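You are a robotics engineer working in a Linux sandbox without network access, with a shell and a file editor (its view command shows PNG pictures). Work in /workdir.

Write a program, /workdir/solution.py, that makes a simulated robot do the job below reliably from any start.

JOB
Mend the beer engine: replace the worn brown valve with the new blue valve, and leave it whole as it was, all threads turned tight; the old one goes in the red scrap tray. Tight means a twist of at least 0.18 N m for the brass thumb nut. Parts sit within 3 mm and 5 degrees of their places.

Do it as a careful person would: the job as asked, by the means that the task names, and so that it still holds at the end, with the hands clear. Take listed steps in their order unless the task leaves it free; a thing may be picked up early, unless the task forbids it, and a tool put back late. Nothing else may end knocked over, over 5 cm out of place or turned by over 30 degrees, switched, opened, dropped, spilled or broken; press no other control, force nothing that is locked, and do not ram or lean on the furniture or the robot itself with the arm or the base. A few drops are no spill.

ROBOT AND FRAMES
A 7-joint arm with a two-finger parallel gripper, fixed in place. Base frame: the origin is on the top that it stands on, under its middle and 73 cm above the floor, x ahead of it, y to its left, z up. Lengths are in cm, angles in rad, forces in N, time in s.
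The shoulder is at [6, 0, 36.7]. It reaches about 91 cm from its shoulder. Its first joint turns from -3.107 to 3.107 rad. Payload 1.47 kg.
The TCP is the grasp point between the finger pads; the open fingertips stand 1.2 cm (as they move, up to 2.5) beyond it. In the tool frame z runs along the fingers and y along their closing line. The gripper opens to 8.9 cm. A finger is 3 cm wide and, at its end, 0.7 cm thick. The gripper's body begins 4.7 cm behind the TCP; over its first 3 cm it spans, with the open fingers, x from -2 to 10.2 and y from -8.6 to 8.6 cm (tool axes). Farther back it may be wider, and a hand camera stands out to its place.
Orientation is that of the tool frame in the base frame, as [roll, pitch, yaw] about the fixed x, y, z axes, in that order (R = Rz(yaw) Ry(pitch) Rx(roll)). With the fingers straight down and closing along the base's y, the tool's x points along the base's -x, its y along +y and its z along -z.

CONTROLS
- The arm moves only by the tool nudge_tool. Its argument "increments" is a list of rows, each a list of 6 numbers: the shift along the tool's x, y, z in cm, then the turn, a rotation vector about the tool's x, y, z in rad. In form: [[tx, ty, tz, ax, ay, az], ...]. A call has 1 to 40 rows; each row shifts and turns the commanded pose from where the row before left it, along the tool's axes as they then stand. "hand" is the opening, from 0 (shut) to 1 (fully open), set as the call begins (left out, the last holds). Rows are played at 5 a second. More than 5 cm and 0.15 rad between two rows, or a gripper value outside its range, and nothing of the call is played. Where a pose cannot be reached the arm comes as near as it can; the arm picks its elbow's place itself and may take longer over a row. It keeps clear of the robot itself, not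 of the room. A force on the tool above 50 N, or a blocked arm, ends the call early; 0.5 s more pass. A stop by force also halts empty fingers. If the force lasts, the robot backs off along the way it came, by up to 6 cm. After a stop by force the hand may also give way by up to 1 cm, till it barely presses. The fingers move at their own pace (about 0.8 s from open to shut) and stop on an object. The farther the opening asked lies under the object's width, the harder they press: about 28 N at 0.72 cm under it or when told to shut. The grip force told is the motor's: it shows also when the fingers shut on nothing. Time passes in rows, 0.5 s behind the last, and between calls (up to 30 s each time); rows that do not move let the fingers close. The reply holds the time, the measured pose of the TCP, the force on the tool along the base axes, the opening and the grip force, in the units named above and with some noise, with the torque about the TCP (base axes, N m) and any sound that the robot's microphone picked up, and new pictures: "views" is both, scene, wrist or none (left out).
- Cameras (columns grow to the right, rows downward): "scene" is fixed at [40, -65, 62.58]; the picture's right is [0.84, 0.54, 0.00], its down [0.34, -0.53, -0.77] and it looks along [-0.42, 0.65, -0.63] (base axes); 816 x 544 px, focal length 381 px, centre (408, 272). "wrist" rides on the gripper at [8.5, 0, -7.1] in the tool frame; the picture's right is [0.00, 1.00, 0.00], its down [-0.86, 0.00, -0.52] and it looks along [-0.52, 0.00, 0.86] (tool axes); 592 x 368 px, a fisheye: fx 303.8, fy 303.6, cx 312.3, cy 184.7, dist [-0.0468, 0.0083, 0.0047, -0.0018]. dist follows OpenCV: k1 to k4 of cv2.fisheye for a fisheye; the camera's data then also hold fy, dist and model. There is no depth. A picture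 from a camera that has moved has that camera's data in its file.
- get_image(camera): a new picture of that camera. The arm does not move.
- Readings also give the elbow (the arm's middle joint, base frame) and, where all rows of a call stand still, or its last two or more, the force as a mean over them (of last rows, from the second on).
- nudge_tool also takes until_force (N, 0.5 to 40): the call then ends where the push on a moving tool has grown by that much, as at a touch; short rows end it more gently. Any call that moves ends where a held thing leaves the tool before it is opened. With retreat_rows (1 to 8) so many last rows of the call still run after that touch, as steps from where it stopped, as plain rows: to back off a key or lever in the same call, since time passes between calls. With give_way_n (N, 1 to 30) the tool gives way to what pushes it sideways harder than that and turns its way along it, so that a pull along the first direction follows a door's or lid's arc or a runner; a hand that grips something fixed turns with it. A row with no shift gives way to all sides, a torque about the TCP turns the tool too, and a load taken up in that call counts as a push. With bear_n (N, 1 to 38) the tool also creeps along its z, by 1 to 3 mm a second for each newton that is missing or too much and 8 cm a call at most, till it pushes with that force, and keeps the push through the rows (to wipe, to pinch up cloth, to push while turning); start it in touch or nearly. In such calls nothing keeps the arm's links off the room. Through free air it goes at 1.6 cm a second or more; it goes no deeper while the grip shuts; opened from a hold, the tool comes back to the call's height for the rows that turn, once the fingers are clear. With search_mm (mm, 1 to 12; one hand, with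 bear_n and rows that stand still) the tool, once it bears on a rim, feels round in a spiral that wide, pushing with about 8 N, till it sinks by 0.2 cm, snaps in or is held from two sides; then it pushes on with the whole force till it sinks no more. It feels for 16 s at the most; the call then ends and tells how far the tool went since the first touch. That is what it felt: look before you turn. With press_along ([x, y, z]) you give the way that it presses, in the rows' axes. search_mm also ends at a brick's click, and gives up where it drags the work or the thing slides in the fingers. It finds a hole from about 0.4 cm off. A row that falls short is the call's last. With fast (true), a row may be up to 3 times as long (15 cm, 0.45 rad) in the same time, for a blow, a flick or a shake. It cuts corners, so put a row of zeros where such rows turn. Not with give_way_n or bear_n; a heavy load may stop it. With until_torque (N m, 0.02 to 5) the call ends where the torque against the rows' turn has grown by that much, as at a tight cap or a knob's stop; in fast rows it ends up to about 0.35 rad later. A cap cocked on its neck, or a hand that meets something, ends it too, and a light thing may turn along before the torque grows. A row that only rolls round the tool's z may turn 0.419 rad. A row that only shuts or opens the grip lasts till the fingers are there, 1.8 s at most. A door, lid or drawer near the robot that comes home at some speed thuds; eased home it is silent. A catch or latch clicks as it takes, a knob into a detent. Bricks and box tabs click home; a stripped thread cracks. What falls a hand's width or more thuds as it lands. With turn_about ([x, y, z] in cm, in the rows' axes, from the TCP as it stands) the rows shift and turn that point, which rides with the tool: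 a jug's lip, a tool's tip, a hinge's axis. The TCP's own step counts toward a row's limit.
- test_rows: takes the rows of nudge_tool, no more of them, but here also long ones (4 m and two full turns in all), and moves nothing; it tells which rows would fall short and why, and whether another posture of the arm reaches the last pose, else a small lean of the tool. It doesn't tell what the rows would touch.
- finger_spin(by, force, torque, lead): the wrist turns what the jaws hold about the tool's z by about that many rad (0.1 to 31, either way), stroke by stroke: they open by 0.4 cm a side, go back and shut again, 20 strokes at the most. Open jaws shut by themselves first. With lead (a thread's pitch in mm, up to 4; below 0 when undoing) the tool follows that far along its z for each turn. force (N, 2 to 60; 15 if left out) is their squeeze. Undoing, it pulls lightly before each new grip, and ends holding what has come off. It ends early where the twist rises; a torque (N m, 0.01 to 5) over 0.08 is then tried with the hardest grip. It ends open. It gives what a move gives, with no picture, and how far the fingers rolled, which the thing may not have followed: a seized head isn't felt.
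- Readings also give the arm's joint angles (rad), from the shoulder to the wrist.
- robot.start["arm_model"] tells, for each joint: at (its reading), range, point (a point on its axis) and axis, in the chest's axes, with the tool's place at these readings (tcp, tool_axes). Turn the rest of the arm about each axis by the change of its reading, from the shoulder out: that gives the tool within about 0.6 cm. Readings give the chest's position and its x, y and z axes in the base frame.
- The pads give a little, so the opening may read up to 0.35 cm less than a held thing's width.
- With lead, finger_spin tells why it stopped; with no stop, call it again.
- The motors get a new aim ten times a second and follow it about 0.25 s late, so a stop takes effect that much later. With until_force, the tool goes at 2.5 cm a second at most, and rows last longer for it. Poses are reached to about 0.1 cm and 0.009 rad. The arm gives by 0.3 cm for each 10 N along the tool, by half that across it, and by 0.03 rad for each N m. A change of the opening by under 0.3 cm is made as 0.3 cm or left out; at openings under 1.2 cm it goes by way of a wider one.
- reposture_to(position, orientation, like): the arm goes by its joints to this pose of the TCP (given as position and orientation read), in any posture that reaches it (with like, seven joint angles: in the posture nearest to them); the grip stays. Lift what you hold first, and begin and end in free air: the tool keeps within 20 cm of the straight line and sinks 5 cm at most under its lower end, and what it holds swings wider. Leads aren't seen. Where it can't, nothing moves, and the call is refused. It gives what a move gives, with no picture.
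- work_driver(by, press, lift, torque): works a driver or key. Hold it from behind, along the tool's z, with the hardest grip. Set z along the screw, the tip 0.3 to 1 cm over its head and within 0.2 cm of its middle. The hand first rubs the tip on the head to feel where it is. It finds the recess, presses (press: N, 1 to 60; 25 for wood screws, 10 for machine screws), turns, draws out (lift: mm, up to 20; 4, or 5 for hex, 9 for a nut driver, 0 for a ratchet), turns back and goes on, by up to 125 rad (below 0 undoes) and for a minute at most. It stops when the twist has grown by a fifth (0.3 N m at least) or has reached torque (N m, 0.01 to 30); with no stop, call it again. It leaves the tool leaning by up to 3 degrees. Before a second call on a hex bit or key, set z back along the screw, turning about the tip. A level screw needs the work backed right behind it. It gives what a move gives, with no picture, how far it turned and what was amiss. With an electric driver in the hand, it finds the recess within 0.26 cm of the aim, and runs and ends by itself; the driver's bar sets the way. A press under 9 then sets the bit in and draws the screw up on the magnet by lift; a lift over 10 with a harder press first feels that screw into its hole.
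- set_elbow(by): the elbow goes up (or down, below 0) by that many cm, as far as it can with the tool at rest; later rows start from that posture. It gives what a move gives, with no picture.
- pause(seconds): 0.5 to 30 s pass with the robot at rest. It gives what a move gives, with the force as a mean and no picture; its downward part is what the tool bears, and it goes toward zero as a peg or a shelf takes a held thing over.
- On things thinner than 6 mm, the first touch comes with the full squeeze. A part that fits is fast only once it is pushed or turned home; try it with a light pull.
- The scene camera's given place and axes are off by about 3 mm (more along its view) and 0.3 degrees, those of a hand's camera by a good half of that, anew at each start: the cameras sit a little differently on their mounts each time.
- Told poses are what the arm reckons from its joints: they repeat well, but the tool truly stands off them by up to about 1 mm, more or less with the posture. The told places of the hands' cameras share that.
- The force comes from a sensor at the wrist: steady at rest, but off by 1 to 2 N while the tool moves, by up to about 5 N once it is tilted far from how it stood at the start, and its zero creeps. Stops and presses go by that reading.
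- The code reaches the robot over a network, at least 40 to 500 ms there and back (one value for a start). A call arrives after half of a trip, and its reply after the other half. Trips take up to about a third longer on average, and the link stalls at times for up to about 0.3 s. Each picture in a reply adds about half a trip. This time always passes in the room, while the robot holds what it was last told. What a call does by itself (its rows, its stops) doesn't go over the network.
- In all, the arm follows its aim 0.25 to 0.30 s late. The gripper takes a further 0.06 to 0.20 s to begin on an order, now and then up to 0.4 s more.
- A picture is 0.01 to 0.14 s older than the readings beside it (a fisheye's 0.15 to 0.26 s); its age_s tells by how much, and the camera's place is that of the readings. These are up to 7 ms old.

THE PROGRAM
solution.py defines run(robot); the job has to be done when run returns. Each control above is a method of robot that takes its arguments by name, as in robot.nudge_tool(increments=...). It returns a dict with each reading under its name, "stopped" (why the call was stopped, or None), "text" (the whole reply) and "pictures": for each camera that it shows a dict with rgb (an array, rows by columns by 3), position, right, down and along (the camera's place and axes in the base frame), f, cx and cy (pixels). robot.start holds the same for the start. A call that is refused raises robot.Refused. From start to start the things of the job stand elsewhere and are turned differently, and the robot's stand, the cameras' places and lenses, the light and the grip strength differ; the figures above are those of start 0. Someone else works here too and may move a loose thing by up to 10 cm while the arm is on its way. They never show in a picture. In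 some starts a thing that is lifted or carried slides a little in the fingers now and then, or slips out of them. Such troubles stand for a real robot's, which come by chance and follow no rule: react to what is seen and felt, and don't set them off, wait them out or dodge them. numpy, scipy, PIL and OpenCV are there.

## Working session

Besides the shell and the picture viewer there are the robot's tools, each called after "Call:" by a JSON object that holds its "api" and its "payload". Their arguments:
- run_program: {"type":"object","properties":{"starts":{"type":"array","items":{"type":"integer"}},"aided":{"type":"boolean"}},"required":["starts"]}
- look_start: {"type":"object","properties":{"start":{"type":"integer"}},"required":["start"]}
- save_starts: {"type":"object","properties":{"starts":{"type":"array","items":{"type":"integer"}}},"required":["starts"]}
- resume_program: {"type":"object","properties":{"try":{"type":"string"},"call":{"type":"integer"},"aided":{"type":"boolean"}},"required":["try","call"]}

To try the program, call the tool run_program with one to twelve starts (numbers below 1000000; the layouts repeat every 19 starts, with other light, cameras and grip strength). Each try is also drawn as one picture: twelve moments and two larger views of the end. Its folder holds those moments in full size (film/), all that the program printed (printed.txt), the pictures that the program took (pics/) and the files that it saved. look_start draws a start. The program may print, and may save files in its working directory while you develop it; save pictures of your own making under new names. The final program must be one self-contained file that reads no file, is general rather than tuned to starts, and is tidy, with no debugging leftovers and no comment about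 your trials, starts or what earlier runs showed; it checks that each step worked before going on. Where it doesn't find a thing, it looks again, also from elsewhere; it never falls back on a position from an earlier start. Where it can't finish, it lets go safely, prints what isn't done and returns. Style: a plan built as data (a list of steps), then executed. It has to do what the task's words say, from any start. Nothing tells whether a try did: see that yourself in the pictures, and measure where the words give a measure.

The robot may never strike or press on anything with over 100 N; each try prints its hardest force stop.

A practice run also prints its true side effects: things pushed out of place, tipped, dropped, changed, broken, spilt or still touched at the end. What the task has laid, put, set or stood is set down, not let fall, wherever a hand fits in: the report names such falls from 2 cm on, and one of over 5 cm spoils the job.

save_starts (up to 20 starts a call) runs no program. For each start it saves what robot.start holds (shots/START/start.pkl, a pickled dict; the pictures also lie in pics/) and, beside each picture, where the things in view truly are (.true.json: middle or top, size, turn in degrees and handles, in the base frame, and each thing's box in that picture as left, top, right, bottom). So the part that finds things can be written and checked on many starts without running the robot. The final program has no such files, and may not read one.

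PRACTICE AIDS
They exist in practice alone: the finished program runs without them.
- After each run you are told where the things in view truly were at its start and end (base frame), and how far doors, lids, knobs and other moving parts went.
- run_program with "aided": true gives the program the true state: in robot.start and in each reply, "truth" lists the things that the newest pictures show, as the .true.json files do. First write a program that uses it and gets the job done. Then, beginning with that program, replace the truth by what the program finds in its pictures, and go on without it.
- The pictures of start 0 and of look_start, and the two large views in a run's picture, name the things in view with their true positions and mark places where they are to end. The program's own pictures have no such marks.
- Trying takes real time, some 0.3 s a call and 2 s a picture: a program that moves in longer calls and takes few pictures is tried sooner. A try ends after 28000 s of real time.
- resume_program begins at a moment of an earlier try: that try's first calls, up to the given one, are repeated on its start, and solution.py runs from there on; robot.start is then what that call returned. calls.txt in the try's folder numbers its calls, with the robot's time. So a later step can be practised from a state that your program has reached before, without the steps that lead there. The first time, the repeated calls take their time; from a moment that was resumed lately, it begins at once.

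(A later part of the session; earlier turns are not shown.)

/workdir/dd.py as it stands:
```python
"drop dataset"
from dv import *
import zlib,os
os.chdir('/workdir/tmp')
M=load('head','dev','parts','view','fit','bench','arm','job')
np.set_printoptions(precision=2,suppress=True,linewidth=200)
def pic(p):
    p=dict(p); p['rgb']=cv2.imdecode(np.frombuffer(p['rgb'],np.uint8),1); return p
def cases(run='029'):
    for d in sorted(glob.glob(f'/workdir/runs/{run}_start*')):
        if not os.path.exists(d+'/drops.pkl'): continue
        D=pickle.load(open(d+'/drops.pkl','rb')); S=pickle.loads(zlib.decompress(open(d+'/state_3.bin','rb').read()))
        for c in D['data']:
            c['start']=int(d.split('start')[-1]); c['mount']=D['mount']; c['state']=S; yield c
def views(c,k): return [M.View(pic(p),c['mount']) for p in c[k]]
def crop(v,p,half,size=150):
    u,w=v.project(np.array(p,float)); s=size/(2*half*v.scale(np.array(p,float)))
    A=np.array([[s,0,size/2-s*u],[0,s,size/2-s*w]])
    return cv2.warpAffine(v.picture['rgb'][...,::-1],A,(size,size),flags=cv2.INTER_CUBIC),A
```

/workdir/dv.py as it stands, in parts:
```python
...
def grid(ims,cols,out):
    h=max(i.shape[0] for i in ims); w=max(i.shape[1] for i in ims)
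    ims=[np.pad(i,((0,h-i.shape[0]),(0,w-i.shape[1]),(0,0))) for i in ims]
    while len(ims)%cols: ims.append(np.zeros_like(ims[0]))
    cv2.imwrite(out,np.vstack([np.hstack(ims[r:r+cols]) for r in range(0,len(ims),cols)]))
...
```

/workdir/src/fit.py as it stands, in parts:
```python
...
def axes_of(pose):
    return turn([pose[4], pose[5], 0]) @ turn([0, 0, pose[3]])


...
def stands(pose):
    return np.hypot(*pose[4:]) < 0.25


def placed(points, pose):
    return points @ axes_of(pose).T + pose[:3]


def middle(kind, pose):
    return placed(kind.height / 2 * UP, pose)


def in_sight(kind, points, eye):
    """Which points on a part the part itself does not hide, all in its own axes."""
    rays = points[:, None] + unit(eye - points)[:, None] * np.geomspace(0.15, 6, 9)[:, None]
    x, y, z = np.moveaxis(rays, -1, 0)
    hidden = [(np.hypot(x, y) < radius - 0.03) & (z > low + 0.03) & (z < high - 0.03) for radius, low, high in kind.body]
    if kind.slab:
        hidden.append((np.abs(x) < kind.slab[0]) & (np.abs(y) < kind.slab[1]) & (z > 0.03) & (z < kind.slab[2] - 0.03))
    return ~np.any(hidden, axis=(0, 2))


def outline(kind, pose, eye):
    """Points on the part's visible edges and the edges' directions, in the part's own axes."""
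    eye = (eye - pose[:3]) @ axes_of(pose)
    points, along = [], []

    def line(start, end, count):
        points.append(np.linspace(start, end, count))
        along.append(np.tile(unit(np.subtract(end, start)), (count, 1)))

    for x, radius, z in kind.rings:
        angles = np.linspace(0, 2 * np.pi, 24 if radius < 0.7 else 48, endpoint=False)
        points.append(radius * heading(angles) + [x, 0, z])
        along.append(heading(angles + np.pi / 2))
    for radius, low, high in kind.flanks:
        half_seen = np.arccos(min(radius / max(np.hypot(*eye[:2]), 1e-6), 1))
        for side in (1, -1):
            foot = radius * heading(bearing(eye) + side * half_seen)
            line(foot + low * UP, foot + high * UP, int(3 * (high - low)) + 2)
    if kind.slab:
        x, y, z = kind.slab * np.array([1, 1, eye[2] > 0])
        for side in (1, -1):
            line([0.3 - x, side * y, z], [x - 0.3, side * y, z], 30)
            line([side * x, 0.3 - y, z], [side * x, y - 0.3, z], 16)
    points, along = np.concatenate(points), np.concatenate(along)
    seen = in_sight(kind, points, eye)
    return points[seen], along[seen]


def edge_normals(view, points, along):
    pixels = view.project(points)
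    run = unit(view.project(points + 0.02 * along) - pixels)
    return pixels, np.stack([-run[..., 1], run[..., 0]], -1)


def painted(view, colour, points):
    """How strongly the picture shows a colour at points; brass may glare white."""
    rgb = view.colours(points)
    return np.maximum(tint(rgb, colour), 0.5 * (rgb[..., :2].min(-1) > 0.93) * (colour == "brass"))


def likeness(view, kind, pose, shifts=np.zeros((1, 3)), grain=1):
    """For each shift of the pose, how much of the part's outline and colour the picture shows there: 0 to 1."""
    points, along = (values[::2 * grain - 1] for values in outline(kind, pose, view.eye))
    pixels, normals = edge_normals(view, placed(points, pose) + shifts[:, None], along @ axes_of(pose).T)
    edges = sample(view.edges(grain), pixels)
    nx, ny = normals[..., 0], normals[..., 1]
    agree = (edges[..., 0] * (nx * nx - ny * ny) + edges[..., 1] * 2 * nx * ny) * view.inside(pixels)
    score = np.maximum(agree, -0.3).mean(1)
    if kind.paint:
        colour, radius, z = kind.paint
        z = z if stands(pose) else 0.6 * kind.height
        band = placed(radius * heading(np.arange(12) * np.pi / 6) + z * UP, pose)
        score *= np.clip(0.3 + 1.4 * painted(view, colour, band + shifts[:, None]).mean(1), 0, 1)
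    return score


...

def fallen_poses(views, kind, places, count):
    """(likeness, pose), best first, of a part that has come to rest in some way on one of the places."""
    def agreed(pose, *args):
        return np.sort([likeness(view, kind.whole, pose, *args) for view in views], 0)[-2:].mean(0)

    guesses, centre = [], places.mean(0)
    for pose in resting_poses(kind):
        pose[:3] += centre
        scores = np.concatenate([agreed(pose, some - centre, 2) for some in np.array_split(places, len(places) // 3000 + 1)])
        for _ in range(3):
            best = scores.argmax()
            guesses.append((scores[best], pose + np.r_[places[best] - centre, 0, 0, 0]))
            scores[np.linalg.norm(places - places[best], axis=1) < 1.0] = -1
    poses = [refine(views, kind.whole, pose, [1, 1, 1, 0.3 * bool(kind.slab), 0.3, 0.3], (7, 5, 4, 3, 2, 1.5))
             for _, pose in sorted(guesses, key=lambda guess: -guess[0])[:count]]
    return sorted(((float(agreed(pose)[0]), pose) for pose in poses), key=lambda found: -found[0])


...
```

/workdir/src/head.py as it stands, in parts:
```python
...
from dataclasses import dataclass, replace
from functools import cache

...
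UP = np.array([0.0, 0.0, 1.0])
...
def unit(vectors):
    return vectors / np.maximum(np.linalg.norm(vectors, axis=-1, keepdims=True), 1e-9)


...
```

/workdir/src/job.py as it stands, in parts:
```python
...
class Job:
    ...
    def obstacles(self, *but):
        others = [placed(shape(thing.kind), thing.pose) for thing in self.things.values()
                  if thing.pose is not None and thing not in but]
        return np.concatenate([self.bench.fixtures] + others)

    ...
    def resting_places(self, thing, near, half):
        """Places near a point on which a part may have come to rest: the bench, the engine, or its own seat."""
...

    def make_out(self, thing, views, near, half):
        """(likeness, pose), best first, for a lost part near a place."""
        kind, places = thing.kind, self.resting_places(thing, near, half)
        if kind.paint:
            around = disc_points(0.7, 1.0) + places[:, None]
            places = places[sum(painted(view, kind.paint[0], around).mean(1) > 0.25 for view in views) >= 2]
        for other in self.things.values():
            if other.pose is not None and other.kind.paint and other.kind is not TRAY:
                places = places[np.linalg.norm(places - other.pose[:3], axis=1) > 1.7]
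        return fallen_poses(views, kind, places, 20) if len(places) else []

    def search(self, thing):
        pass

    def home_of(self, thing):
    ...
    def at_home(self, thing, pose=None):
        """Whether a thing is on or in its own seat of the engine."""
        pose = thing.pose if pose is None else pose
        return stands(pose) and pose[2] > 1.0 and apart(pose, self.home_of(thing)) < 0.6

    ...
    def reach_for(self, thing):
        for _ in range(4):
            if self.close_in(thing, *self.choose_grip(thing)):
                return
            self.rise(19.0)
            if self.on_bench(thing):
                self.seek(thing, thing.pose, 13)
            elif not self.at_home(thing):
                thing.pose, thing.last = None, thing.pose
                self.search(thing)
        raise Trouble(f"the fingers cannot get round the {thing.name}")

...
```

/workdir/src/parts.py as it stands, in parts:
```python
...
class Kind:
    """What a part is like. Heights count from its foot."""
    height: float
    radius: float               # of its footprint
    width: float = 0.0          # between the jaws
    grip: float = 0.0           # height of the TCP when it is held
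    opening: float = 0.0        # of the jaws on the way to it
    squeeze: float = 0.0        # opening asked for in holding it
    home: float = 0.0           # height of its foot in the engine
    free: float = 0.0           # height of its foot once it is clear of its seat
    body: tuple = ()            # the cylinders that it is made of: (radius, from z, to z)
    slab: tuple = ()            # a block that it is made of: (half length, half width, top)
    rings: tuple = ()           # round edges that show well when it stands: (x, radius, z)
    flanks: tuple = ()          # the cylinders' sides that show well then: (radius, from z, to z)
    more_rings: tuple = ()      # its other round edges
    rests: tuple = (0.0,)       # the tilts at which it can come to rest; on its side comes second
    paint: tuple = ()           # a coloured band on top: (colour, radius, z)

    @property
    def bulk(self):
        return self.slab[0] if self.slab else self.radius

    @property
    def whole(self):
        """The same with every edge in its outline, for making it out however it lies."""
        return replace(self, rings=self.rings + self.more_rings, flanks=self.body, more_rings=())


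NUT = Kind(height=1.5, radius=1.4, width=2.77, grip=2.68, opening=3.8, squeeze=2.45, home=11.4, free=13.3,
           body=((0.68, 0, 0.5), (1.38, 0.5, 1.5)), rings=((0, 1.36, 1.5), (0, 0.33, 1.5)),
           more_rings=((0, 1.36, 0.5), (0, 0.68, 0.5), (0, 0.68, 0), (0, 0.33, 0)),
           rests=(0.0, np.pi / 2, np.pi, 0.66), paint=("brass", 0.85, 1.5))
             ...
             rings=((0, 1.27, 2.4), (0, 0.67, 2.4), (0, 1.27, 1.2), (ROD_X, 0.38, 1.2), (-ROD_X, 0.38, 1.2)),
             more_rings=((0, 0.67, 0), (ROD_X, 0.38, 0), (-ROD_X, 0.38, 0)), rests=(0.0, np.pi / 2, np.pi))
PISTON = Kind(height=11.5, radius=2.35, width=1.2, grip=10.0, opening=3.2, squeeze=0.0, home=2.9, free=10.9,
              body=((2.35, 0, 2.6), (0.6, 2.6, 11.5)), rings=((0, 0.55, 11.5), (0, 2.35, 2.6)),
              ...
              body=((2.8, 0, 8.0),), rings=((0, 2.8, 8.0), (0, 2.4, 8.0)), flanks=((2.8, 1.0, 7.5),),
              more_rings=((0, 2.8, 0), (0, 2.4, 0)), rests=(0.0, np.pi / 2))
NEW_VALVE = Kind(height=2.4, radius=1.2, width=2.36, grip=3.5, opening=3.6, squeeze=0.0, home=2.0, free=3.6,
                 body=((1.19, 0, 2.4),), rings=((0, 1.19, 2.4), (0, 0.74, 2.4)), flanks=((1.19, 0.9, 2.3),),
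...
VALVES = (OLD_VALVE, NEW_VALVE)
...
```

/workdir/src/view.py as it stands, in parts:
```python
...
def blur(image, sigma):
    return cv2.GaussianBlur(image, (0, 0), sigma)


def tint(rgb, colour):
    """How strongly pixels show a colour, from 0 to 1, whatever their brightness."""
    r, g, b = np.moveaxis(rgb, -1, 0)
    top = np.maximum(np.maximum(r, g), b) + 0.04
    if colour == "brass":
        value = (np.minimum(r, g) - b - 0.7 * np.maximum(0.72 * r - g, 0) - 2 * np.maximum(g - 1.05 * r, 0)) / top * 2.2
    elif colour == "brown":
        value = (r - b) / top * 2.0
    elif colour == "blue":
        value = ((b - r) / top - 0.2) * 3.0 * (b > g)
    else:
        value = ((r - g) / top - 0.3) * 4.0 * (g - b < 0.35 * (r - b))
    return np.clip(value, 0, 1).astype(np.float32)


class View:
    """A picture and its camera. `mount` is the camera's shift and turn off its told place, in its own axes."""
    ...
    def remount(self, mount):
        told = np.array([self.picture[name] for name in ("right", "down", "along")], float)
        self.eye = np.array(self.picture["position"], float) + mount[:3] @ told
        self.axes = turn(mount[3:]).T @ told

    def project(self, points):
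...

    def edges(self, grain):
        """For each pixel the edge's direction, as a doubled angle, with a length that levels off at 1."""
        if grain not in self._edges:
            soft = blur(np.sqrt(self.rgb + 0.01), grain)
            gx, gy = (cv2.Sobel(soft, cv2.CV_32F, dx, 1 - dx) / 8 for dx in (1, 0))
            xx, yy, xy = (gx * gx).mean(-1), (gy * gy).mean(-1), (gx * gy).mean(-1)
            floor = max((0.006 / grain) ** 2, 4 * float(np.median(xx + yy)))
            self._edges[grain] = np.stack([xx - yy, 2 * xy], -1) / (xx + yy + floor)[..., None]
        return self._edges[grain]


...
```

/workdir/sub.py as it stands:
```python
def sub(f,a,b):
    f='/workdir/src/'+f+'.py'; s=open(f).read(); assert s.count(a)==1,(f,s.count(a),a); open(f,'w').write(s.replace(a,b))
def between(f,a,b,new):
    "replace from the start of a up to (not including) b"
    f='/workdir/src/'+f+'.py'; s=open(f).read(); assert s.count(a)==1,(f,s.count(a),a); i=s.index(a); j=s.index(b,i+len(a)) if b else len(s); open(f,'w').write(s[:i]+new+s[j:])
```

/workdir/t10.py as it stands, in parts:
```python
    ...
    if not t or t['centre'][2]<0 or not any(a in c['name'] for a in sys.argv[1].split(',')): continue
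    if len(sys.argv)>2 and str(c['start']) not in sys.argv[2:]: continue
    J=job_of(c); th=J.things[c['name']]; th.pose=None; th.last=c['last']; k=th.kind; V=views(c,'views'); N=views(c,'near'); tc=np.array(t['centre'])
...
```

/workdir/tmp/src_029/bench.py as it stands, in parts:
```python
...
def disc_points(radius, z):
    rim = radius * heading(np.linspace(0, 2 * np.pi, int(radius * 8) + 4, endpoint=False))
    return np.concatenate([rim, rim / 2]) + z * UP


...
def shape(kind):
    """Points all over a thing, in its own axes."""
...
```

View /workdir/tmp/a.png

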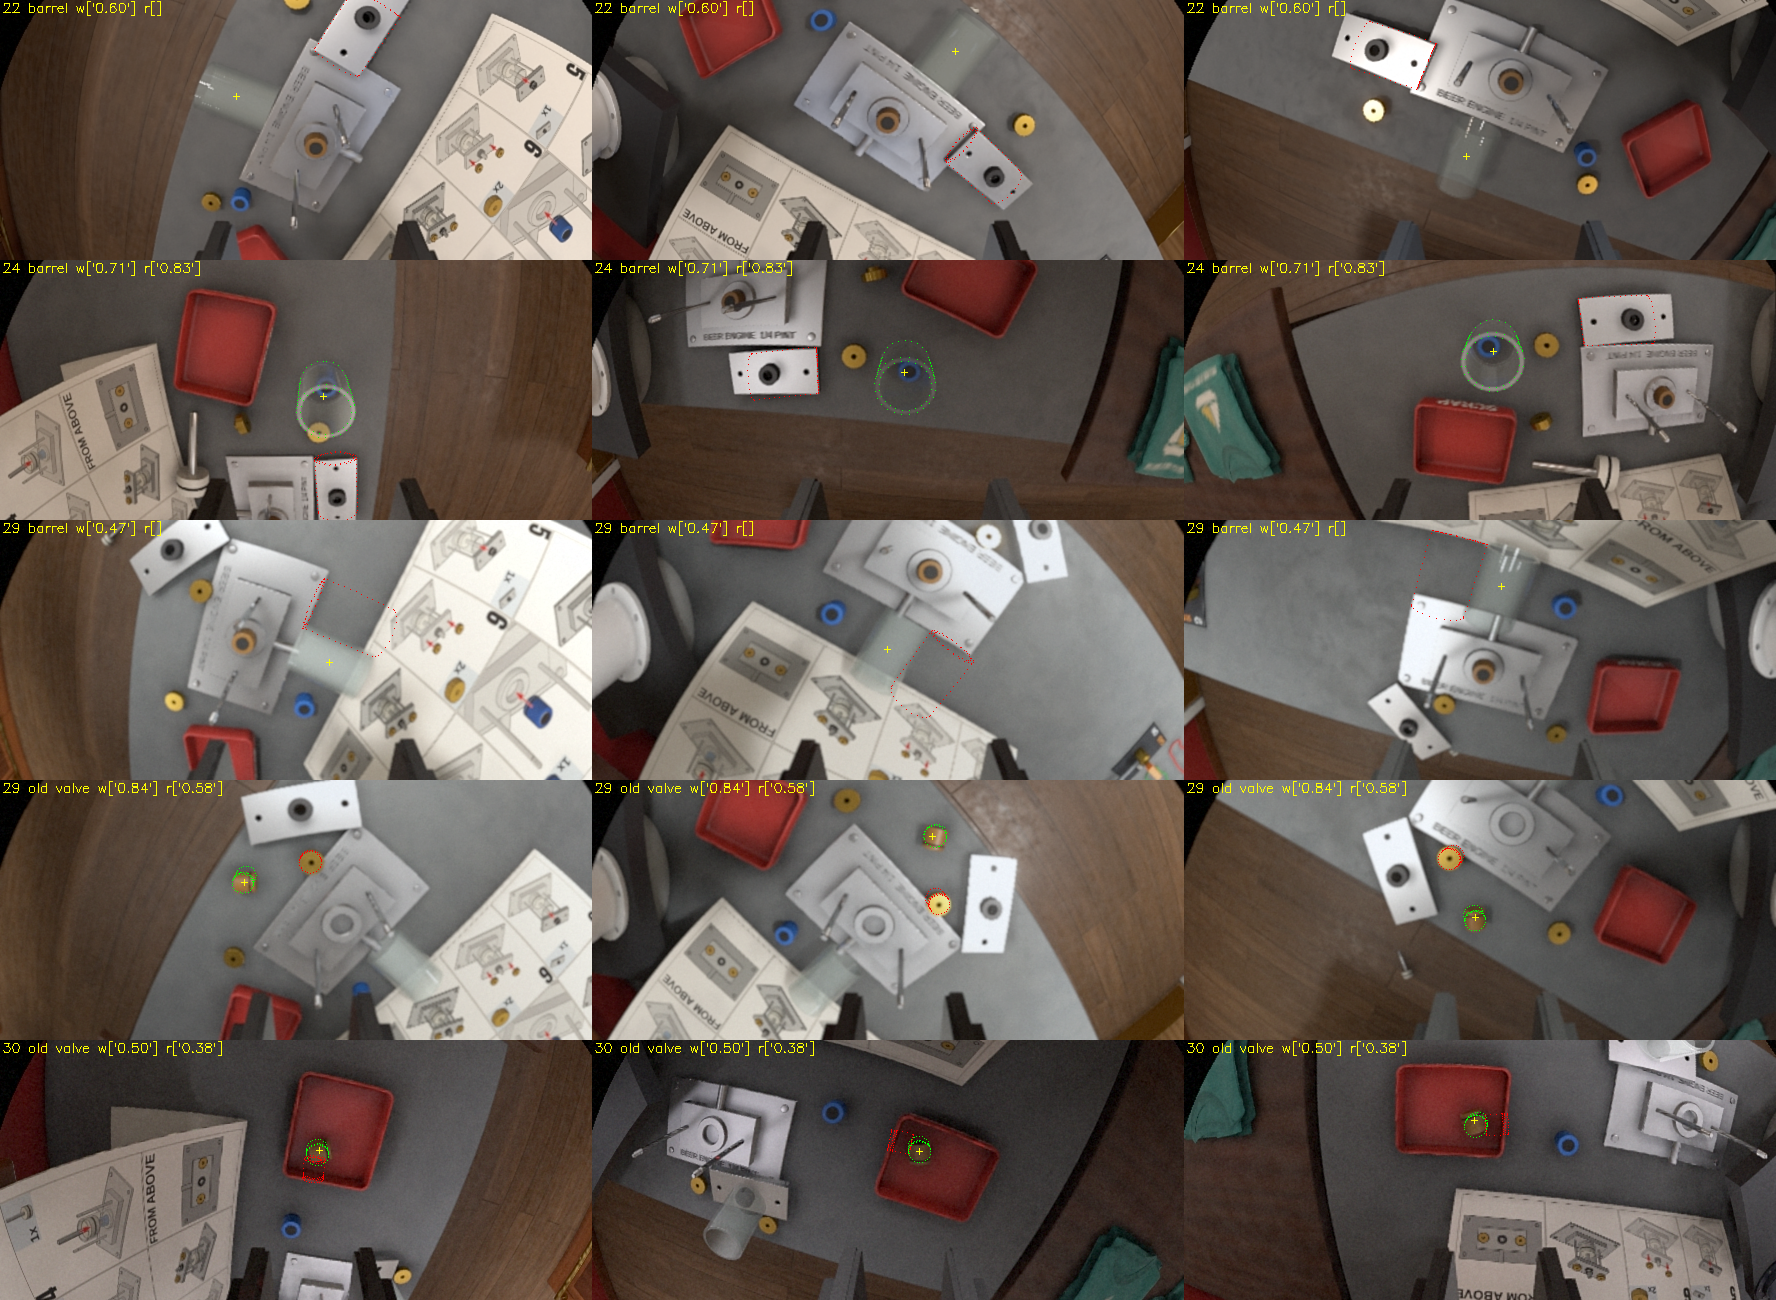

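```bash
cd /workdir && python3 - <<'E'
from sub import *
sub('parts',', rests=(0.0, np.pi / 2, np.pi))\nPISTON',', rests=(0.0, np.pi))\nPISTON')
sub('parts','; on its side comes second','')
between('fit','def in_sight(','def outline(','''def within(kind, points, depth):
    """Which points, in a part's own axes, lie at least so deep inside it."""
    x, y, z = np.moveaxis(points, -1, 0)
    inside = [(np.hypot(x, y) < radius - depth) & (z > low + depth) & (z < high - depth) for radius, low, high in kind.body]
    if kind.slab:
        inside.append((np.abs(points[..., :2]) < kind.slab[:2]).all(-1) & (z > depth) & (z < kind.slab[2] - depth))
    return np.any(inside, axis=0)


''')
sub('fit','''    seen = in_sight(kind, points, eye)
''','''    rays = points[:, None] + unit(eye - points)[:, None] * np.geomspace(0.15, 6, 9)[:, None]
    seen = ~within(kind, rays, 0.03).any(1)
''')
between('fit','def likeness(','    pixels, normals = edge_normals(view, placed(points, pose) + shifts','''def likeness(view, kind, pose, shifts=np.zeros((1, 3)), grain=1):
    """For each shift of the pose, how much of the part's outline and colour the picture shows there: 0 to 1."""
    points, along = outline(kind, pose, view.eye)
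    if not kind.more_rings and kind.body:
        _, spread = np.unique(view.project(placed(points, pose)) // (3 * grain), axis=0, return_index=True)
        points, along = points[spread], along[spread]
''')
sub('fit','''        z = z if stands(pose) else 0.6 * kind.height
''','''        if not stands(pose):
            radius, z = 0.5, kind.height * (1 + axes_of(pose)[2, 2]) / 2
''')
sub('view','value = (r - b) / top * 2.0','value = np.minimum(2.0 * (r - b), 12.0 * (g - 0.85 * b - 0.15 * r)) / top')
between('job','    def make_out(','    def search(self','''    def make_out(self, thing, views, near, half):
        """(likeness, pose), best first, for a lost part near a place. Poses that run into other things count less."""
        kind, places, others = thing.kind, self.resting_places(thing, near, half), self.obstacles()
        if kind.paint:
            around = disc_points(0.7, 1.0) + places[:, None]
            places = places[sum(painted(view, kind.paint[0], around).mean(1) > 0.25 for view in views) >= 2]
            places = places[KDTree(others).query(places + 1.3 * UP)[0] > 0.6]
        found = []
        for score, pose in fallen_poses(views, kind, places) if len(places) else ():
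            clashes = within(kind, (others - pose[:3]) @ axes_of(pose), 0.35).any() and not self.at_home(thing, pose)
            found.append((score * (0.6 if clashes else 1.0), pose))
        return sorted(found, key=lambda each: -each[0])

''')
sub('fit','def fallen_poses(views, kind, places, count):\n    """(likeness, pose), best first, of a part','def fallen_poses(views, kind, places):\n    """Likely (likeness, pose) of a part')
sub('fit','[:count]]\n    return sorted(((float(agreed(pose)[0]), pose) for pose in poses), key=lambda found: -found[0])','[:40]]\n    return [(float(agreed(pose)[0]), pose) for pose in poses]')
sub('bench','return np.concatenate([rim, rim / 2]) + z * UP','return np.concatenate([rim, rim / 2, [[0, 0, 0]]]) + z * UP')
s=open('t10.py').read()
s=s.replace("    if len(sys.argv)>2","    if (c['start'],c['name']) in [(25,'top plate'),(25,'piston'),(25,'barrel'),(28,'piston'),(28,'barrel'),(25,'far nut'),(25,'new valve')] or (c['name'].endswith('nut') and t['tilt']==0 and c['start']>23): continue\n    if len(sys.argv)>2")
open('t10.py','w').write(s)
E
(OMP_NUM_THREADS=1 python3 t10.py nut,valve > tmp/o1.txt 2>&1 &) ; OMP_NUM_THREADS=1 timeout 560 python3 t10.py piston,barrel,plate; cat tmp/o1.txt
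```

```text
20 top plate t  6 z 3.3 d 1.7 | 0.93 e0.1 t  6 | wrong 0.49 e7.0 t  5 | 13s | near 0.33 e1.9 t  8 alt 0.32 e1.4 t177 2s
20 piston    t  0 z 8.7 d 0.1 | 0.69 e0.1 t  0 | wrong 0.28 e6.5 t 98 | 6s | near 0.63 e0.1 t  0 alt 0.15 e7.6 t105 2s
21 piston    t  0 z 5.8 d 2.2 | 0.79 e0.1 t  0 | wrong 0.28 e12.1 t  1 | 5s | near 0.78 e0.1 t  0 alt 0.18 e3.5 t101 1s
21 barrel    t  0 z 4.0 d 1.1 | 0.75 e0.1 t  0 | wrong 0.44 e12.0 t 91 | 4s | near 0.83 e0.0 t  0 alt 0.26 e1.4 t 85 1s
22 top plate t  4 z 1.7 d 0.2 | 0.94 e0.1 t  4 | wrong 0.38 e2.6 t  5 | 13s | near 0.94 e0.1 t  4 alt 0.86 e1.3 t176 2s
22 piston    t109 z 1.2 d12.4 | 0.71 e0.1 t108 | wrong 0.43 e1.6 t108 | 7s | near 0.74 e0.1 t109 alt 0.24 e1.6 t 96 2s
22 barrel    t 90 z 2.8 d 7.5 | 0.44 e9.5 t 91 | wrong 0.44 e9.5 t 91 | 4s | near 0.27 e0.6 t 89 alt 0.27 e0.6 t 91 1s
23 top plate t 20 z 2.1 d16.3 | 0.44 e1.7 t177 | wrong 0.44 e1.7 t177 | 14s
23 barrel    t  0 z 4.0 d 0.6 | 0.75 e0.1 t  1 | wrong 0.39 e14.1 t 93 | 3s | near 0.20 e1.8 t 83 alt 0.20 e1.8 t 97 1s
24 top plate t  0 z 1.2 d 1.1 | 0.95 e0.1 t  0 | wrong 0.57 e1.5 t179 | 14s | near 0.95 e0.0 t  0 alt 0.35 e0.4 t178 2s
24 piston    t101 z 1.6 d11.5 | 0.70 e0.2 t102 | wrong 0.56 e8.5 t 87 | 5s | near 0.72 e0.3 t100 alt 0.25 e2.3 t103 2s
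24 barrel    t  0 z 4.0 d 1.1 | 0.50 e0.1 t  1 | wrong 0.40 e14.5 t 74 | 4s | near 0.38 e0.4 t  1 alt 0.14 e1.6 t 90 1s
26 top plate t  5 z 1.6 d 3.5 | 0.92 e1.3 t177 | wrong 0.35 e1.7 t180 | 14s | near 0.57 e0.7 t178 alt 0.57 e0.1 t  5 2s
26 barrel    t 90 z 2.8 d 5.1 | 0.86 e0.1 t 90 | wrong 0.39 e13.7 t 85 | 4s | near 0.76 e0.1 t 90 alt 0.75 e0.1 t 90 1s
27 top plate t  0 z 1.2 d 0.4 | 0.96 e0.1 t  1 | wrong 0.57 e1.5 t179 | 15s | near 0.96 e0.1 t  0 alt 0.33 e0.5 t176 2s
27 piston    t101 z 1.7 d11.7 | 0.74 e0.3 t103 | wrong 0.47 e18.7 t  1 | 6s | near 0.76 e0.1 t100 alt 0.25 e2.6 t100 2s
28 top plate t178 z 1.3 d10.4 | 0.95 e0.3 t180 | wrong 0.43 e1.9 t180 | 16s | near 0.97 e0.2 t180 alt 0.56 e1.1 t  1 2s
29 top plate t 14 z 1.9 d 4.5 | 0.95 e0.1 t 14 | wrong - | 14s | near 0.90 e0.0 t 14 alt 0.46 e0.5 t179 2s
29 barrel    t 78 z 3.5 d 3.0 | 0.41 e4.9 t 84 | wrong 0.41 e4.9 t 84 | 3s | near 0.33 e1.8 t 90 alt 0.32 e1.8 t 90 1s
30 top plate t 11 z 1.7 d 1.1 | 0.87 e1.2 t180 | wrong 0.28 e2.1 t179 | 15s | near 0.55 e0.0 t 11 alt 0.38 e0.5 t178 2s
30 barrel    t 11 z 5.4 d 2.6 | 0.45 e0.2 t  8 | wrong 0.34 e5.1 t 97 | 5s | near 0.30 e0.2 t  4 alt 0.22 e1.7 t 92 1s
31 top plate t176 z 1.3 d13.9 | 0.67 e1.1 t  4 | wrong 0.49 e1.8 t177 | 15s | near 0.50 e0.6 t179 alt 0.27 e1.0 t  3 2s
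31 barrel    t 90 z 2.8 d26.9 | 0.41 e27.7 t 92 | wrong 0.41 e27.7 t 92 | 5s
20 near nut  t180 z 0.8 d16.5 | 0.84 e26.0 t  2 | wrong 0.84 e26.0 t  2 | 1s
20 far nut   t  0 z 0.8 d 6.5 | 0.93 e0.3 t  4 | wrong 0.30 e1.9 t 83 | 2s | near 0.92 e0.1 t  3 alt 0.57 e0.4 t178 1s
21 near nut  t 90 z 1.4 d 6.3 | 0.81 e17.6 t  4 | wrong 0.81 e17.6 t  4 | 1s | near 0.70 e0.1 t 90 alt 0.64 e0.5 t 89 1s
21 far nut   t  0 z 0.8 d 0.5 | 0.95 e0.2 t  7 | wrong 0.29 e1.6 t 46 | 2s | near 0.93 e0.1 t  1 alt 0.58 e0.4 t178 1s
21 old valve t  0 z 1.2 d 1.5 | 0.45 e0.2 t 11 | wrong 0.34 e6.2 t 91 | 1s | near 0.47 e0.1 t  5 alt 0.33 e1.7 t104 1s
22 near nut  t  0 z 0.8 d 0.1 | 0.92 e0.2 t  6 | wrong 0.41 e1.5 t 51 | 2s | near 0.90 e0.1 t  2 alt 0.57 e0.4 t178 1s
22 far nut   t  0 z 0.8 d 0.2 | 0.95 e0.1 t  1 | wrong 0.29 e1.8 t 39 | 2s | near 0.89 e0.1 t  2 alt 0.55 e0.4 t179 1s
22 old valve t 98 z 1.7 d 6.1 | 0.39 e14.2 t179 | wrong 0.39 e14.2 t179 | 1s | near 0.21 e0.9 t 95 alt 0.20 e0.2 t 95 1s
22 new valve t  0 z 1.2 d 1.2 | 0.93 e0.1 t  2 | wrong 0.47 e1.6 t180 | 1s | near 0.93 e0.1 t  1 alt 0.50 e0.1 t 85 1s
23 near nut  t  0 z 0.8 d 7.8 | 0.95 e0.3 t  2 | wrong 0.84 e19.1 t  4 | 2s | near 0.92 e0.1 t  2 alt 0.58 e0.4 t178 1s
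23 far nut   t  0 z 0.8 d 0.8 | 0.94 e0.2 t  3 | wrong 0.50 e1.5 t 29 | 3s | near 0.92 e0.1 t  2 alt 0.58 e0.4 t179 1s
23 old valve t 90 z 1.2 d 7.4 | 0.69 e0.3 t 81 | wrong 0.37 e8.2 t161 | 3s | near 0.79 e0.1 t 87 alt 0.49 e0.1 t177 1s
23 new valve t180 z 1.8 d 6.1 | 0.84 e0.2 t179 | wrong 0.26 e2.7 t 10 | 1s | near 0.79 e0.1 t179 alt 0.60 e0.1 t  1 1s
24 near nut  t 90 z 1.4 d 2.4 | 0.84 e15.4 t  1 | wrong 0.84 e15.4 t  1 | 1s | near 0.69 e0.1 t 91 alt 0.62 e0.5 t 88 1s
24 old valve t  0 z 3.4 d 6.4 | 0.83 e0.1 t  1 | wrong 0.22 e1.6 t 99 | 2s
26 near nut  t 90 z 1.4 d 1.4 | 0.61 e14.9 t179 | wrong 0.61 e14.9 t179 | 1s | near 0.72 e0.1 t 89 alt 0.67 e0.5 t 91 1s
26 old valve t180 z 3.4 d10.9 | 0.75 e0.2 t179 | wrong 0.30 e1.7 t 82 | 2s | near 0.82 e0.1 t180 alt 0.60 e0.2 t  0 1s
27 old valve t  0 z 1.6 d 5.2 | 0.92 e0.1 t  3 | wrong 0.28 e17.3 t 43 | 1s | near 0.88 e0.1 t  0 alt 0.46 e0.3 t165 1s
27 new valve t  0 z 1.2 d 1.7 | 0.94 e0.1 t  1 | wrong 0.72 e1.6 t175 | 1s | near 0.93 e0.0 t  0 alt 0.56 e0.3 t179 1s
28 far nut   t180 z 0.8 d 4.8 | 0.89 e0.4 t 14 | wrong 0.15 e21.0 t 63 | 2s | near 0.83 e0.1 t180 alt 0.67 e0.3 t 16 1s
29 old valve t 90 z 1.2 d 1.5 | 0.61 e0.2 t 83 | wrong 0.49 e7.7 t174 | 2s | near 0.76 e0.1 t 96 alt 0.54 e0.3 t 83 1s
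29 new valve t  0 z 1.2 d 0.4 | 0.92 e0.1 t  3 | wrong 0.59 e1.7 t178 | 1s | near 0.91 e0.1 t  1 alt 0.49 e0.6 t179 1s
30 old valve t 90 z 1.6 d 3.0 | 0.62 e0.1 t 94 | wrong 0.12 e1.5 t104 | 1s | near 0.67 e0.1 t 88 alt 0.42 e0.4 t169 1s
30 new valve t 90 z 1.2 d 4.4 | 0.63 e0.2 t 86 | wrong 0.26 e1.6 t103 | 1s | near 0.71 e0.1 t 92 alt 0.48 e0.4 t 91 1s
31 far nut   t 38 z 1.0 d 0.3 | 0.87 e0.3 t 27 | wrong 0.27 e1.5 t 36 | 2s | near 0.84 e0.1 t 37 alt 0.54 e0.6 t 23 1s
31 old valve t 90 z 1.2 d 2.9 | 0.59 e0.1 t 86 | wrong 0.21 e10.4 t 63 | 2s | near 0.76 e0.0 t 92 alt 0.48 e0.4 t 85 1s
31 new valve t 90 z 1.2 d 7.2 | 0.67 e0.1 t 91 | wrong 0.17 e1.5 t  8 | 1s | near 0.75 e0.0 t 92 alt 0.51 e0.3 t177 1s
```

```bash
cd /workdir && cat > t12.py <<'E'
from t10 import *
ims=[]
for c in cases():
    t=c['truth']
    if not t or c['name']!='barrel' or c['start'] not in (22,29,26,24): continue
    for v in views(c,'views')[:2]+views(c,'near')[1:2]:
        L=np.log(M.blur(v.rgb,1.5)+0.02); g=L[...,1]-(L[...,0]+L[...,2])/2
        im,A=crop(v,t['centre'],11,210)
        gi=cv2.warpAffine(g,A,(210,210)); gi=np.clip(128+(gi-np.median(gi))*1500,0,255).astype(np.uint8)
        e=cv2.warpAffine(np.linalg.norm(v.edges(2),axis=-1),A,(210,210))
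        ims+=[im,np.dstack([gi]*3),np.dstack([(e*255).astype(np.uint8)]*3)]
grid(ims,9,'/workdir/tmp/a.png')
E
python3 t12.py
```

```text
(no output)
```

View /workdir/tmp/a.png

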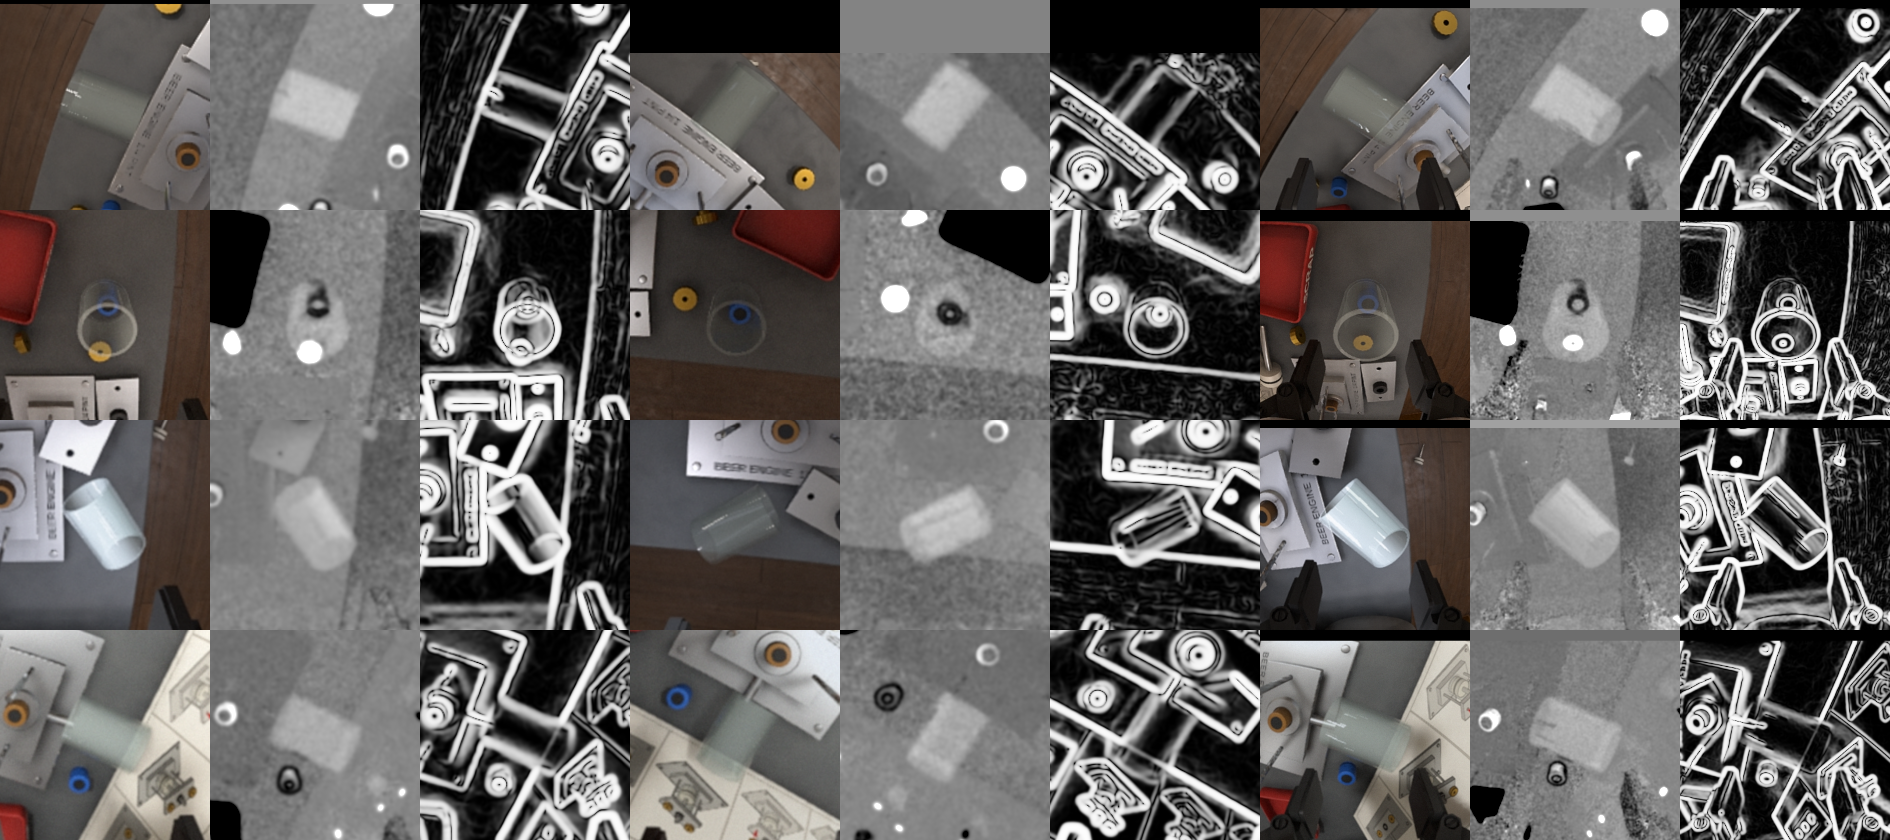

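```bash
cd /workdir && python3 - <<'E'
from sub import *
sub('parts','    paint: tuple = () ','    clear: bool = False         # lying down, it shows only as a greenish patch\n    paint: tuple = () ')
sub('parts','rests=(0.0, np.pi / 2))\nNEW','rests=(0.0, np.pi / 2), clear=True)\nNEW')
sub('view','''    else:
        value = ((r - g)''','''    elif colour == "glass":
        value = (g - 0.36) * 8.0
    else:
        value = ((r - g)''')
sub('view','''    def edges(self, grain):''','''    @cached_property
    def greenness(self):
        """The same view in grey, bright where it is greener than usual."""
        r, g, b = np.moveaxis(np.log(blur(self.rgb, 1.0) + 0.02), -1, 0)
        green = g - (r + b) / 2
        grey = 255 * np.clip(0.3 + 6 * (green - np.median(green)), 0.1, 0.7)
        return View({**self.picture, "rgb": np.dstack([grey] * 3)}, self.mount)

    def edges(self, grain):''')
sub('view','''        self.eye = np.array(self.picture["position"], float)''','''        self.mount = mount
        self.eye = np.array(self.picture["position"], float)''')
sub('head','import cache','import cache, cached_property')
sub('fit','''(np.abs(points[..., :2]) < kind.slab[:2]).all(-1) & (z > depth) & (z < kind.slab[2] - depth))''','''(points < np.subtract(kind.slab, depth)).all(-1) & (points > [depth - kind.slab[0], depth - kind.slab[1], depth]).all(-1))''')
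sub('fit','''    rays = points[:, None] + unit(eye - points)[:, None] * np.geomspace(0.15, 6, 9)[:, None]
    seen = ~within(kind, rays, 0.03).any(1)
''','''    steps = np.outer([1, -1] if is_patch(kind, pose) else [1], np.geomspace(0.15, 6, 9)).reshape(-1, 1)
    seen = ~within(kind, points[:, None] + unit(eye - points)[:, None] * steps, 0.03).any(1)
''')
sub('fit','def outline(','''def is_patch(kind, pose):
    return kind.clear and not stands(pose)


def outline(''')
sub('fit','''    points, along = outline(kind, pose, view.eye)
    if not kind.more_rings''','''    view, paint = (view.greenness, ("glass", 0, 0)) if is_patch(kind, pose) else (view, kind.paint)
    points, along = outline(kind, pose, view.eye)
    if not kind.more_rings''')
sub('fit','''    if kind.paint:
        colour, radius, z = kind.paint
        if not stands(pose):
            radius, z = 0.5,''','''    if paint:
        colour, radius, z = paint
        if not stands(pose):
            radius, z = 0.4 * kind.radius,''')
sub('fit','''    points, along = outline(kind, pose, view.eye)
    pixels, normals = edge_normals(view, placed(points, pose), along''','''    view = view.greenness if is_patch(kind, pose) else view
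    points, along = outline(kind, pose, view.eye)
    pixels, normals = edge_normals(view, placed(points, pose), along''')
between('job','    def make_out(','    def search(self','''    def credit(self, thing, pose):
        """How far a match is to be believed: less if it runs into something, or is upside down and so hides detail."""
        kind = thing.kind
        small = [other for other in self.things.values() if other.pose is not None and other.kind in (NUT, *VALVES)]
        if any(np.linalg.norm(middle(other.kind, other.pose) - middle(kind, pose)) < 1.6 for other in small if kind.paint):
            return 0.0
        clashes = within(kind, (self.obstacles() - pose[:3]) @ axes_of(pose), 0.5).any() and not self.at_home(thing, pose)
        sunk = placed(shape(kind), pose)[:, 2].min() < -0.7
        return (0.7 if clashes or sunk else 1.0) * (0.9 if axes_of(pose)[2, 2] < -0.9 else 1.0)

    def make_out(self, thing, views, near, half):
        """(likeness, pose), best first, for a lost part near a place."""
        kind, places = thing.kind, self.resting_places(thing, near, half)
        if kind.paint:
            around = disc_points(0.7, 1.0) + places[:, None]
            places = places[sum(painted(view, kind.paint[0], around).mean(1) > 0.25 for view in views) >= 2]
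        found = fallen_poses(views, kind, places, lambda pose: self.credit(thing, pose)) if len(places) else []
        return sorted(found, key=lambda each: -each[0])

''')
sub('fit','def fallen_poses(views, kind, places):','def fallen_poses(views, kind, places, credit):')
sub('fit','''            guesses.append((scores[best], pose + np.r_[places[best] - centre, 0, 0, 0]))
            scores[np.linalg.norm(places - places[best], axis=1) < 1.0] = -1''','''            guess = pose + np.r_[places[best] - centre, 0, 0, 0]
            guesses.append((scores[best] * credit(guess), guess))
            scores[np.linalg.norm(places - places[best], axis=1) < 1.5] = -1''')
sub('fit','for _ in range(3):\n            best','for _ in range(4):\n            best')
sub('fit','(float(agreed(pose)[0]), pose)','(float(agreed(pose)[0]) * credit(pose), pose)')
E
(OMP_NUM_THREADS=1 python3 t10.py nut,valve > tmp/o1.txt 2>&1 &) ; OMP_NUM_THREADS=1 timeout 560 python3 t10.py piston,barrel,plate; grep -v ' t  0 z.*| 0.9. e0' tmp/o1.txt
```

```text
20 top plate t  6 z 3.3 d 1.7 | 0.93 e0.1 t  6 | wrong 0.49 e7.0 t  5 | 15s | near 0.47 e1.4 t177 alt 0.42 e1.6 t 11 2s
20 piston    t  0 z 8.7 d 0.1 | 0.69 e0.1 t  0 | wrong 0.48 e2.3 t  1 | 7s | near 0.63 e0.1 t  0 alt 0.25 e4.2 t 92 2s
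21 piston    t  0 z 5.8 d 2.2 | 0.79 e0.1 t  0 | wrong 0.34 e8.0 t 99 | 6s | near 0.78 e0.1 t  0 alt 0.20 e4.5 t103 2s
21 barrel    t  0 z 4.0 d 1.1 | 0.75 e0.1 t  0 | wrong 0.21 e10.8 t  8 | 5s | near 0.83 e0.0 t  0 alt 0.11 e1.6 t 88 1s
22 top plate t  4 z 1.7 d 0.2 | 0.94 e0.1 t  4 | wrong 0.42 e2.9 t176 | 14s | near 0.94 e0.1 t  4 alt 0.54 e1.3 t176 3s
22 piston    t109 z 1.2 d12.4 | 0.50 e0.8 t102 | wrong 0.43 e1.6 t108 | 8s | near 0.52 e0.1 t109 alt 0.24 e1.6 t 96 2s
22 barrel    t 90 z 2.8 d 7.5 | 0.50 e0.0 t 90 | wrong 0.24 e2.2 t 92 | 5s | near 0.41 e0.1 t 89 alt 0.41 e0.1 t 91 2s
23 top plate t 20 z 2.1 d16.3 | 0.42 e1.7 t 19 | wrong 0.42 e1.7 t 19 | 16s
23 barrel    t  0 z 4.0 d 0.6 | 0.75 e0.1 t  1 | wrong 0.21 e13.6 t  2 | 4s | near 0.14 e0.7 t  2 alt 0.07 e2.3 t 93 2s
24 top plate t  0 z 1.2 d 1.1 | 0.95 e0.1 t  0 | wrong 0.32 e3.8 t170 | 17s | near 0.95 e0.0 t  0 alt 0.32 e0.4 t178 3s
24 piston    t101 z 1.6 d11.5 | 0.70 e0.2 t102 | wrong 0.56 e8.5 t 87 | 6s | near 0.72 e0.3 t100 alt 0.25 e2.3 t103 2s
24 barrel    t  0 z 4.0 d 1.1 | 0.58 e0.1 t  1 | wrong 0.29 e11.7 t 10 | 5s | near 0.44 e0.4 t  1 alt 0.08 e1.4 t 90 2s
26 top plate t  5 z 1.6 d 3.5 | 0.95 e0.1 t  5 | wrong 0.33 e1.7 t  4 | 16s | near 0.95 e0.1 t  5 alt 0.51 e0.7 t178 3s
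26 barrel    t 90 z 2.8 d 5.1 | 0.67 e0.2 t 91 | wrong 0.34 e1.8 t 87 | 5s | near 0.54 e0.1 t 90 alt 0.54 e0.1 t 90 2s
27 top plate t  0 z 1.2 d 0.4 | 0.96 e0.1 t  1 | wrong 0.35 e2.5 t  1 | 15s | near 0.96 e0.1 t  0 alt 0.29 e0.5 t176 3s
27 piston    t101 z 1.7 d11.7 | 0.74 e0.3 t103 | wrong 0.47 e18.7 t  1 | 6s | near 0.76 e0.1 t100 alt 0.25 e2.6 t100 2s
28 top plate t178 z 1.3 d10.4 | 0.86 e0.3 t180 | wrong 0.39 e1.9 t180 | 15s | near 0.87 e0.2 t180 alt 0.56 e1.1 t  1 3s
29 top plate t 14 z 1.9 d 4.5 | 0.95 e0.1 t 14 | wrong 0.33 e1.7 t 14 | 15s | near 0.90 e0.0 t 14 alt 0.41 e0.5 t179 3s
29 barrel    t 78 z 3.5 d 3.0 | 0.53 e0.3 t102 | wrong 0.21 e2.1 t 85 | 5s | near 0.30 e0.3 t 85 alt 0.28 e0.3 t 95 1s
30 top plate t 11 z 1.7 d 1.1 | 0.79 e1.2 t180 | wrong 0.34 e4.6 t172 | 15s | near 0.91 e0.0 t 11 alt 0.38 e0.4 t175 3s
30 barrel    t 11 z 5.4 d 2.6 | 0.52 e0.2 t  7 | wrong 0.09 e2.5 t 90 | 5s | near 0.35 e0.2 t  4 alt 0.06 e2.1 t 92 2s
31 top plate t176 z 1.3 d13.9 | 0.88 e0.2 t178 | wrong 0.41 e1.8 t177 | 16s | near 0.37 e1.0 t179 alt 0.31 e0.7 t  7 3s
31 barrel    t 90 z 2.8 d26.9 | 0.14 e26.8 t  1 | wrong 0.14 e26.8 t  1 | 6s
20 near nut  t180 z 0.8 d16.5 | 0.49 e0.6 t 28 | wrong 0.38 e26.9 t 44 | 2s
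21 near nut  t 90 z 1.4 d 6.3 | 0.67 e0.5 t 90 | wrong 0.36 e18.7 t 32 | 2s | near 0.70 e0.1 t 90 alt 0.64 e0.5 t 89 1s
21 old valve t  0 z 1.2 d 1.5 | 0.35 e0.5 t 84 | wrong 0.33 e6.2 t 91 | 2s | near 0.30 e1.6 t 97 alt 0.27 e0.9 t 95 1s
22 old valve t 98 z 1.7 d 6.1 | 0.26 e2.1 t 71 | wrong 0.26 e2.1 t 71 | 2s | near 0.22 e0.2 t 94 alt 0.18 e1.4 t 81 1s
23 old valve t 90 z 1.2 d 7.4 | 0.67 e0.3 t 81 | wrong 0.34 e8.2 t161 | 3s | near 0.79 e0.1 t 87 alt 0.46 e0.6 t 87 1s
23 new valve t180 z 1.8 d 6.1 | 0.75 e0.2 t179 | wrong 0.32 e2.0 t 93 | 1s | near 0.71 e0.1 t179 alt 0.60 e0.1 t  1 1s
24 near nut  t 90 z 1.4 d 2.4 | 0.57 e0.1 t 90 | wrong 0.30 e15.2 t 89 | 1s | near 0.69 e0.1 t 91 alt 0.62 e0.5 t 88 1s
24 old valve t  0 z 3.4 d 6.4 | 0.83 e0.1 t  1 | wrong 0.24 e2.3 t 95 | 2s
26 near nut  t 90 z 1.4 d 1.4 | 0.61 e0.2 t 87 | wrong 0.33 e16.2 t 48 | 2s | near 0.72 e0.1 t 89 alt 0.67 e0.5 t 91 1s
26 old valve t180 z 3.4 d10.9 | 0.67 e0.2 t179 | wrong 0.31 e14.6 t 86 | 2s | near 0.73 e0.1 t180 alt 0.60 e0.2 t  0 1s
28 far nut   t180 z 0.8 d 4.8 | 0.89 e0.4 t 14 | wrong 0.29 e1.6 t 96 | 3s | near 0.75 e0.1 t180 alt 0.67 e0.3 t 16 2s
29 old valve t 90 z 1.2 d 1.5 | 0.61 e0.2 t 83 | wrong 0.52 e7.7 t174 | 2s | near 0.76 e0.1 t 96 alt 0.54 e0.3 t 83 1s
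30 old valve t 90 z 1.6 d 3.0 | 0.62 e0.1 t 94 | wrong 0.27 e1.6 t108 | 1s | near 0.67 e0.1 t 88 alt 0.38 e0.4 t169 1s
30 new valve t 90 z 1.2 d 4.4 | 0.63 e0.2 t 86 | wrong 0.24 e1.6 t 97 | 1s | near 0.71 e0.1 t 92 alt 0.48 e0.4 t 91 1s
31 far nut   t 38 z 1.0 d 0.3 | 0.87 e0.3 t 27 | wrong 0.23 e2.0 t 87 | 3s | near 0.84 e0.1 t 37 alt 0.52 e0.9 t 25 2s
31 old valve t 90 z 1.2 d 2.9 | 0.58 e0.2 t 99 | wrong 0.21 e11.0 t 66 | 2s | near 0.76 e0.0 t 92 alt 0.48 e0.4 t 85 1s
31 new valve t 90 z 1.2 d 7.2 | 0.67 e0.1 t 91 | wrong 0.31 e1.7 t111 | 1s | near 0.75 e0.0 t 92 alt 0.47 e0.0 t 91 1s
```

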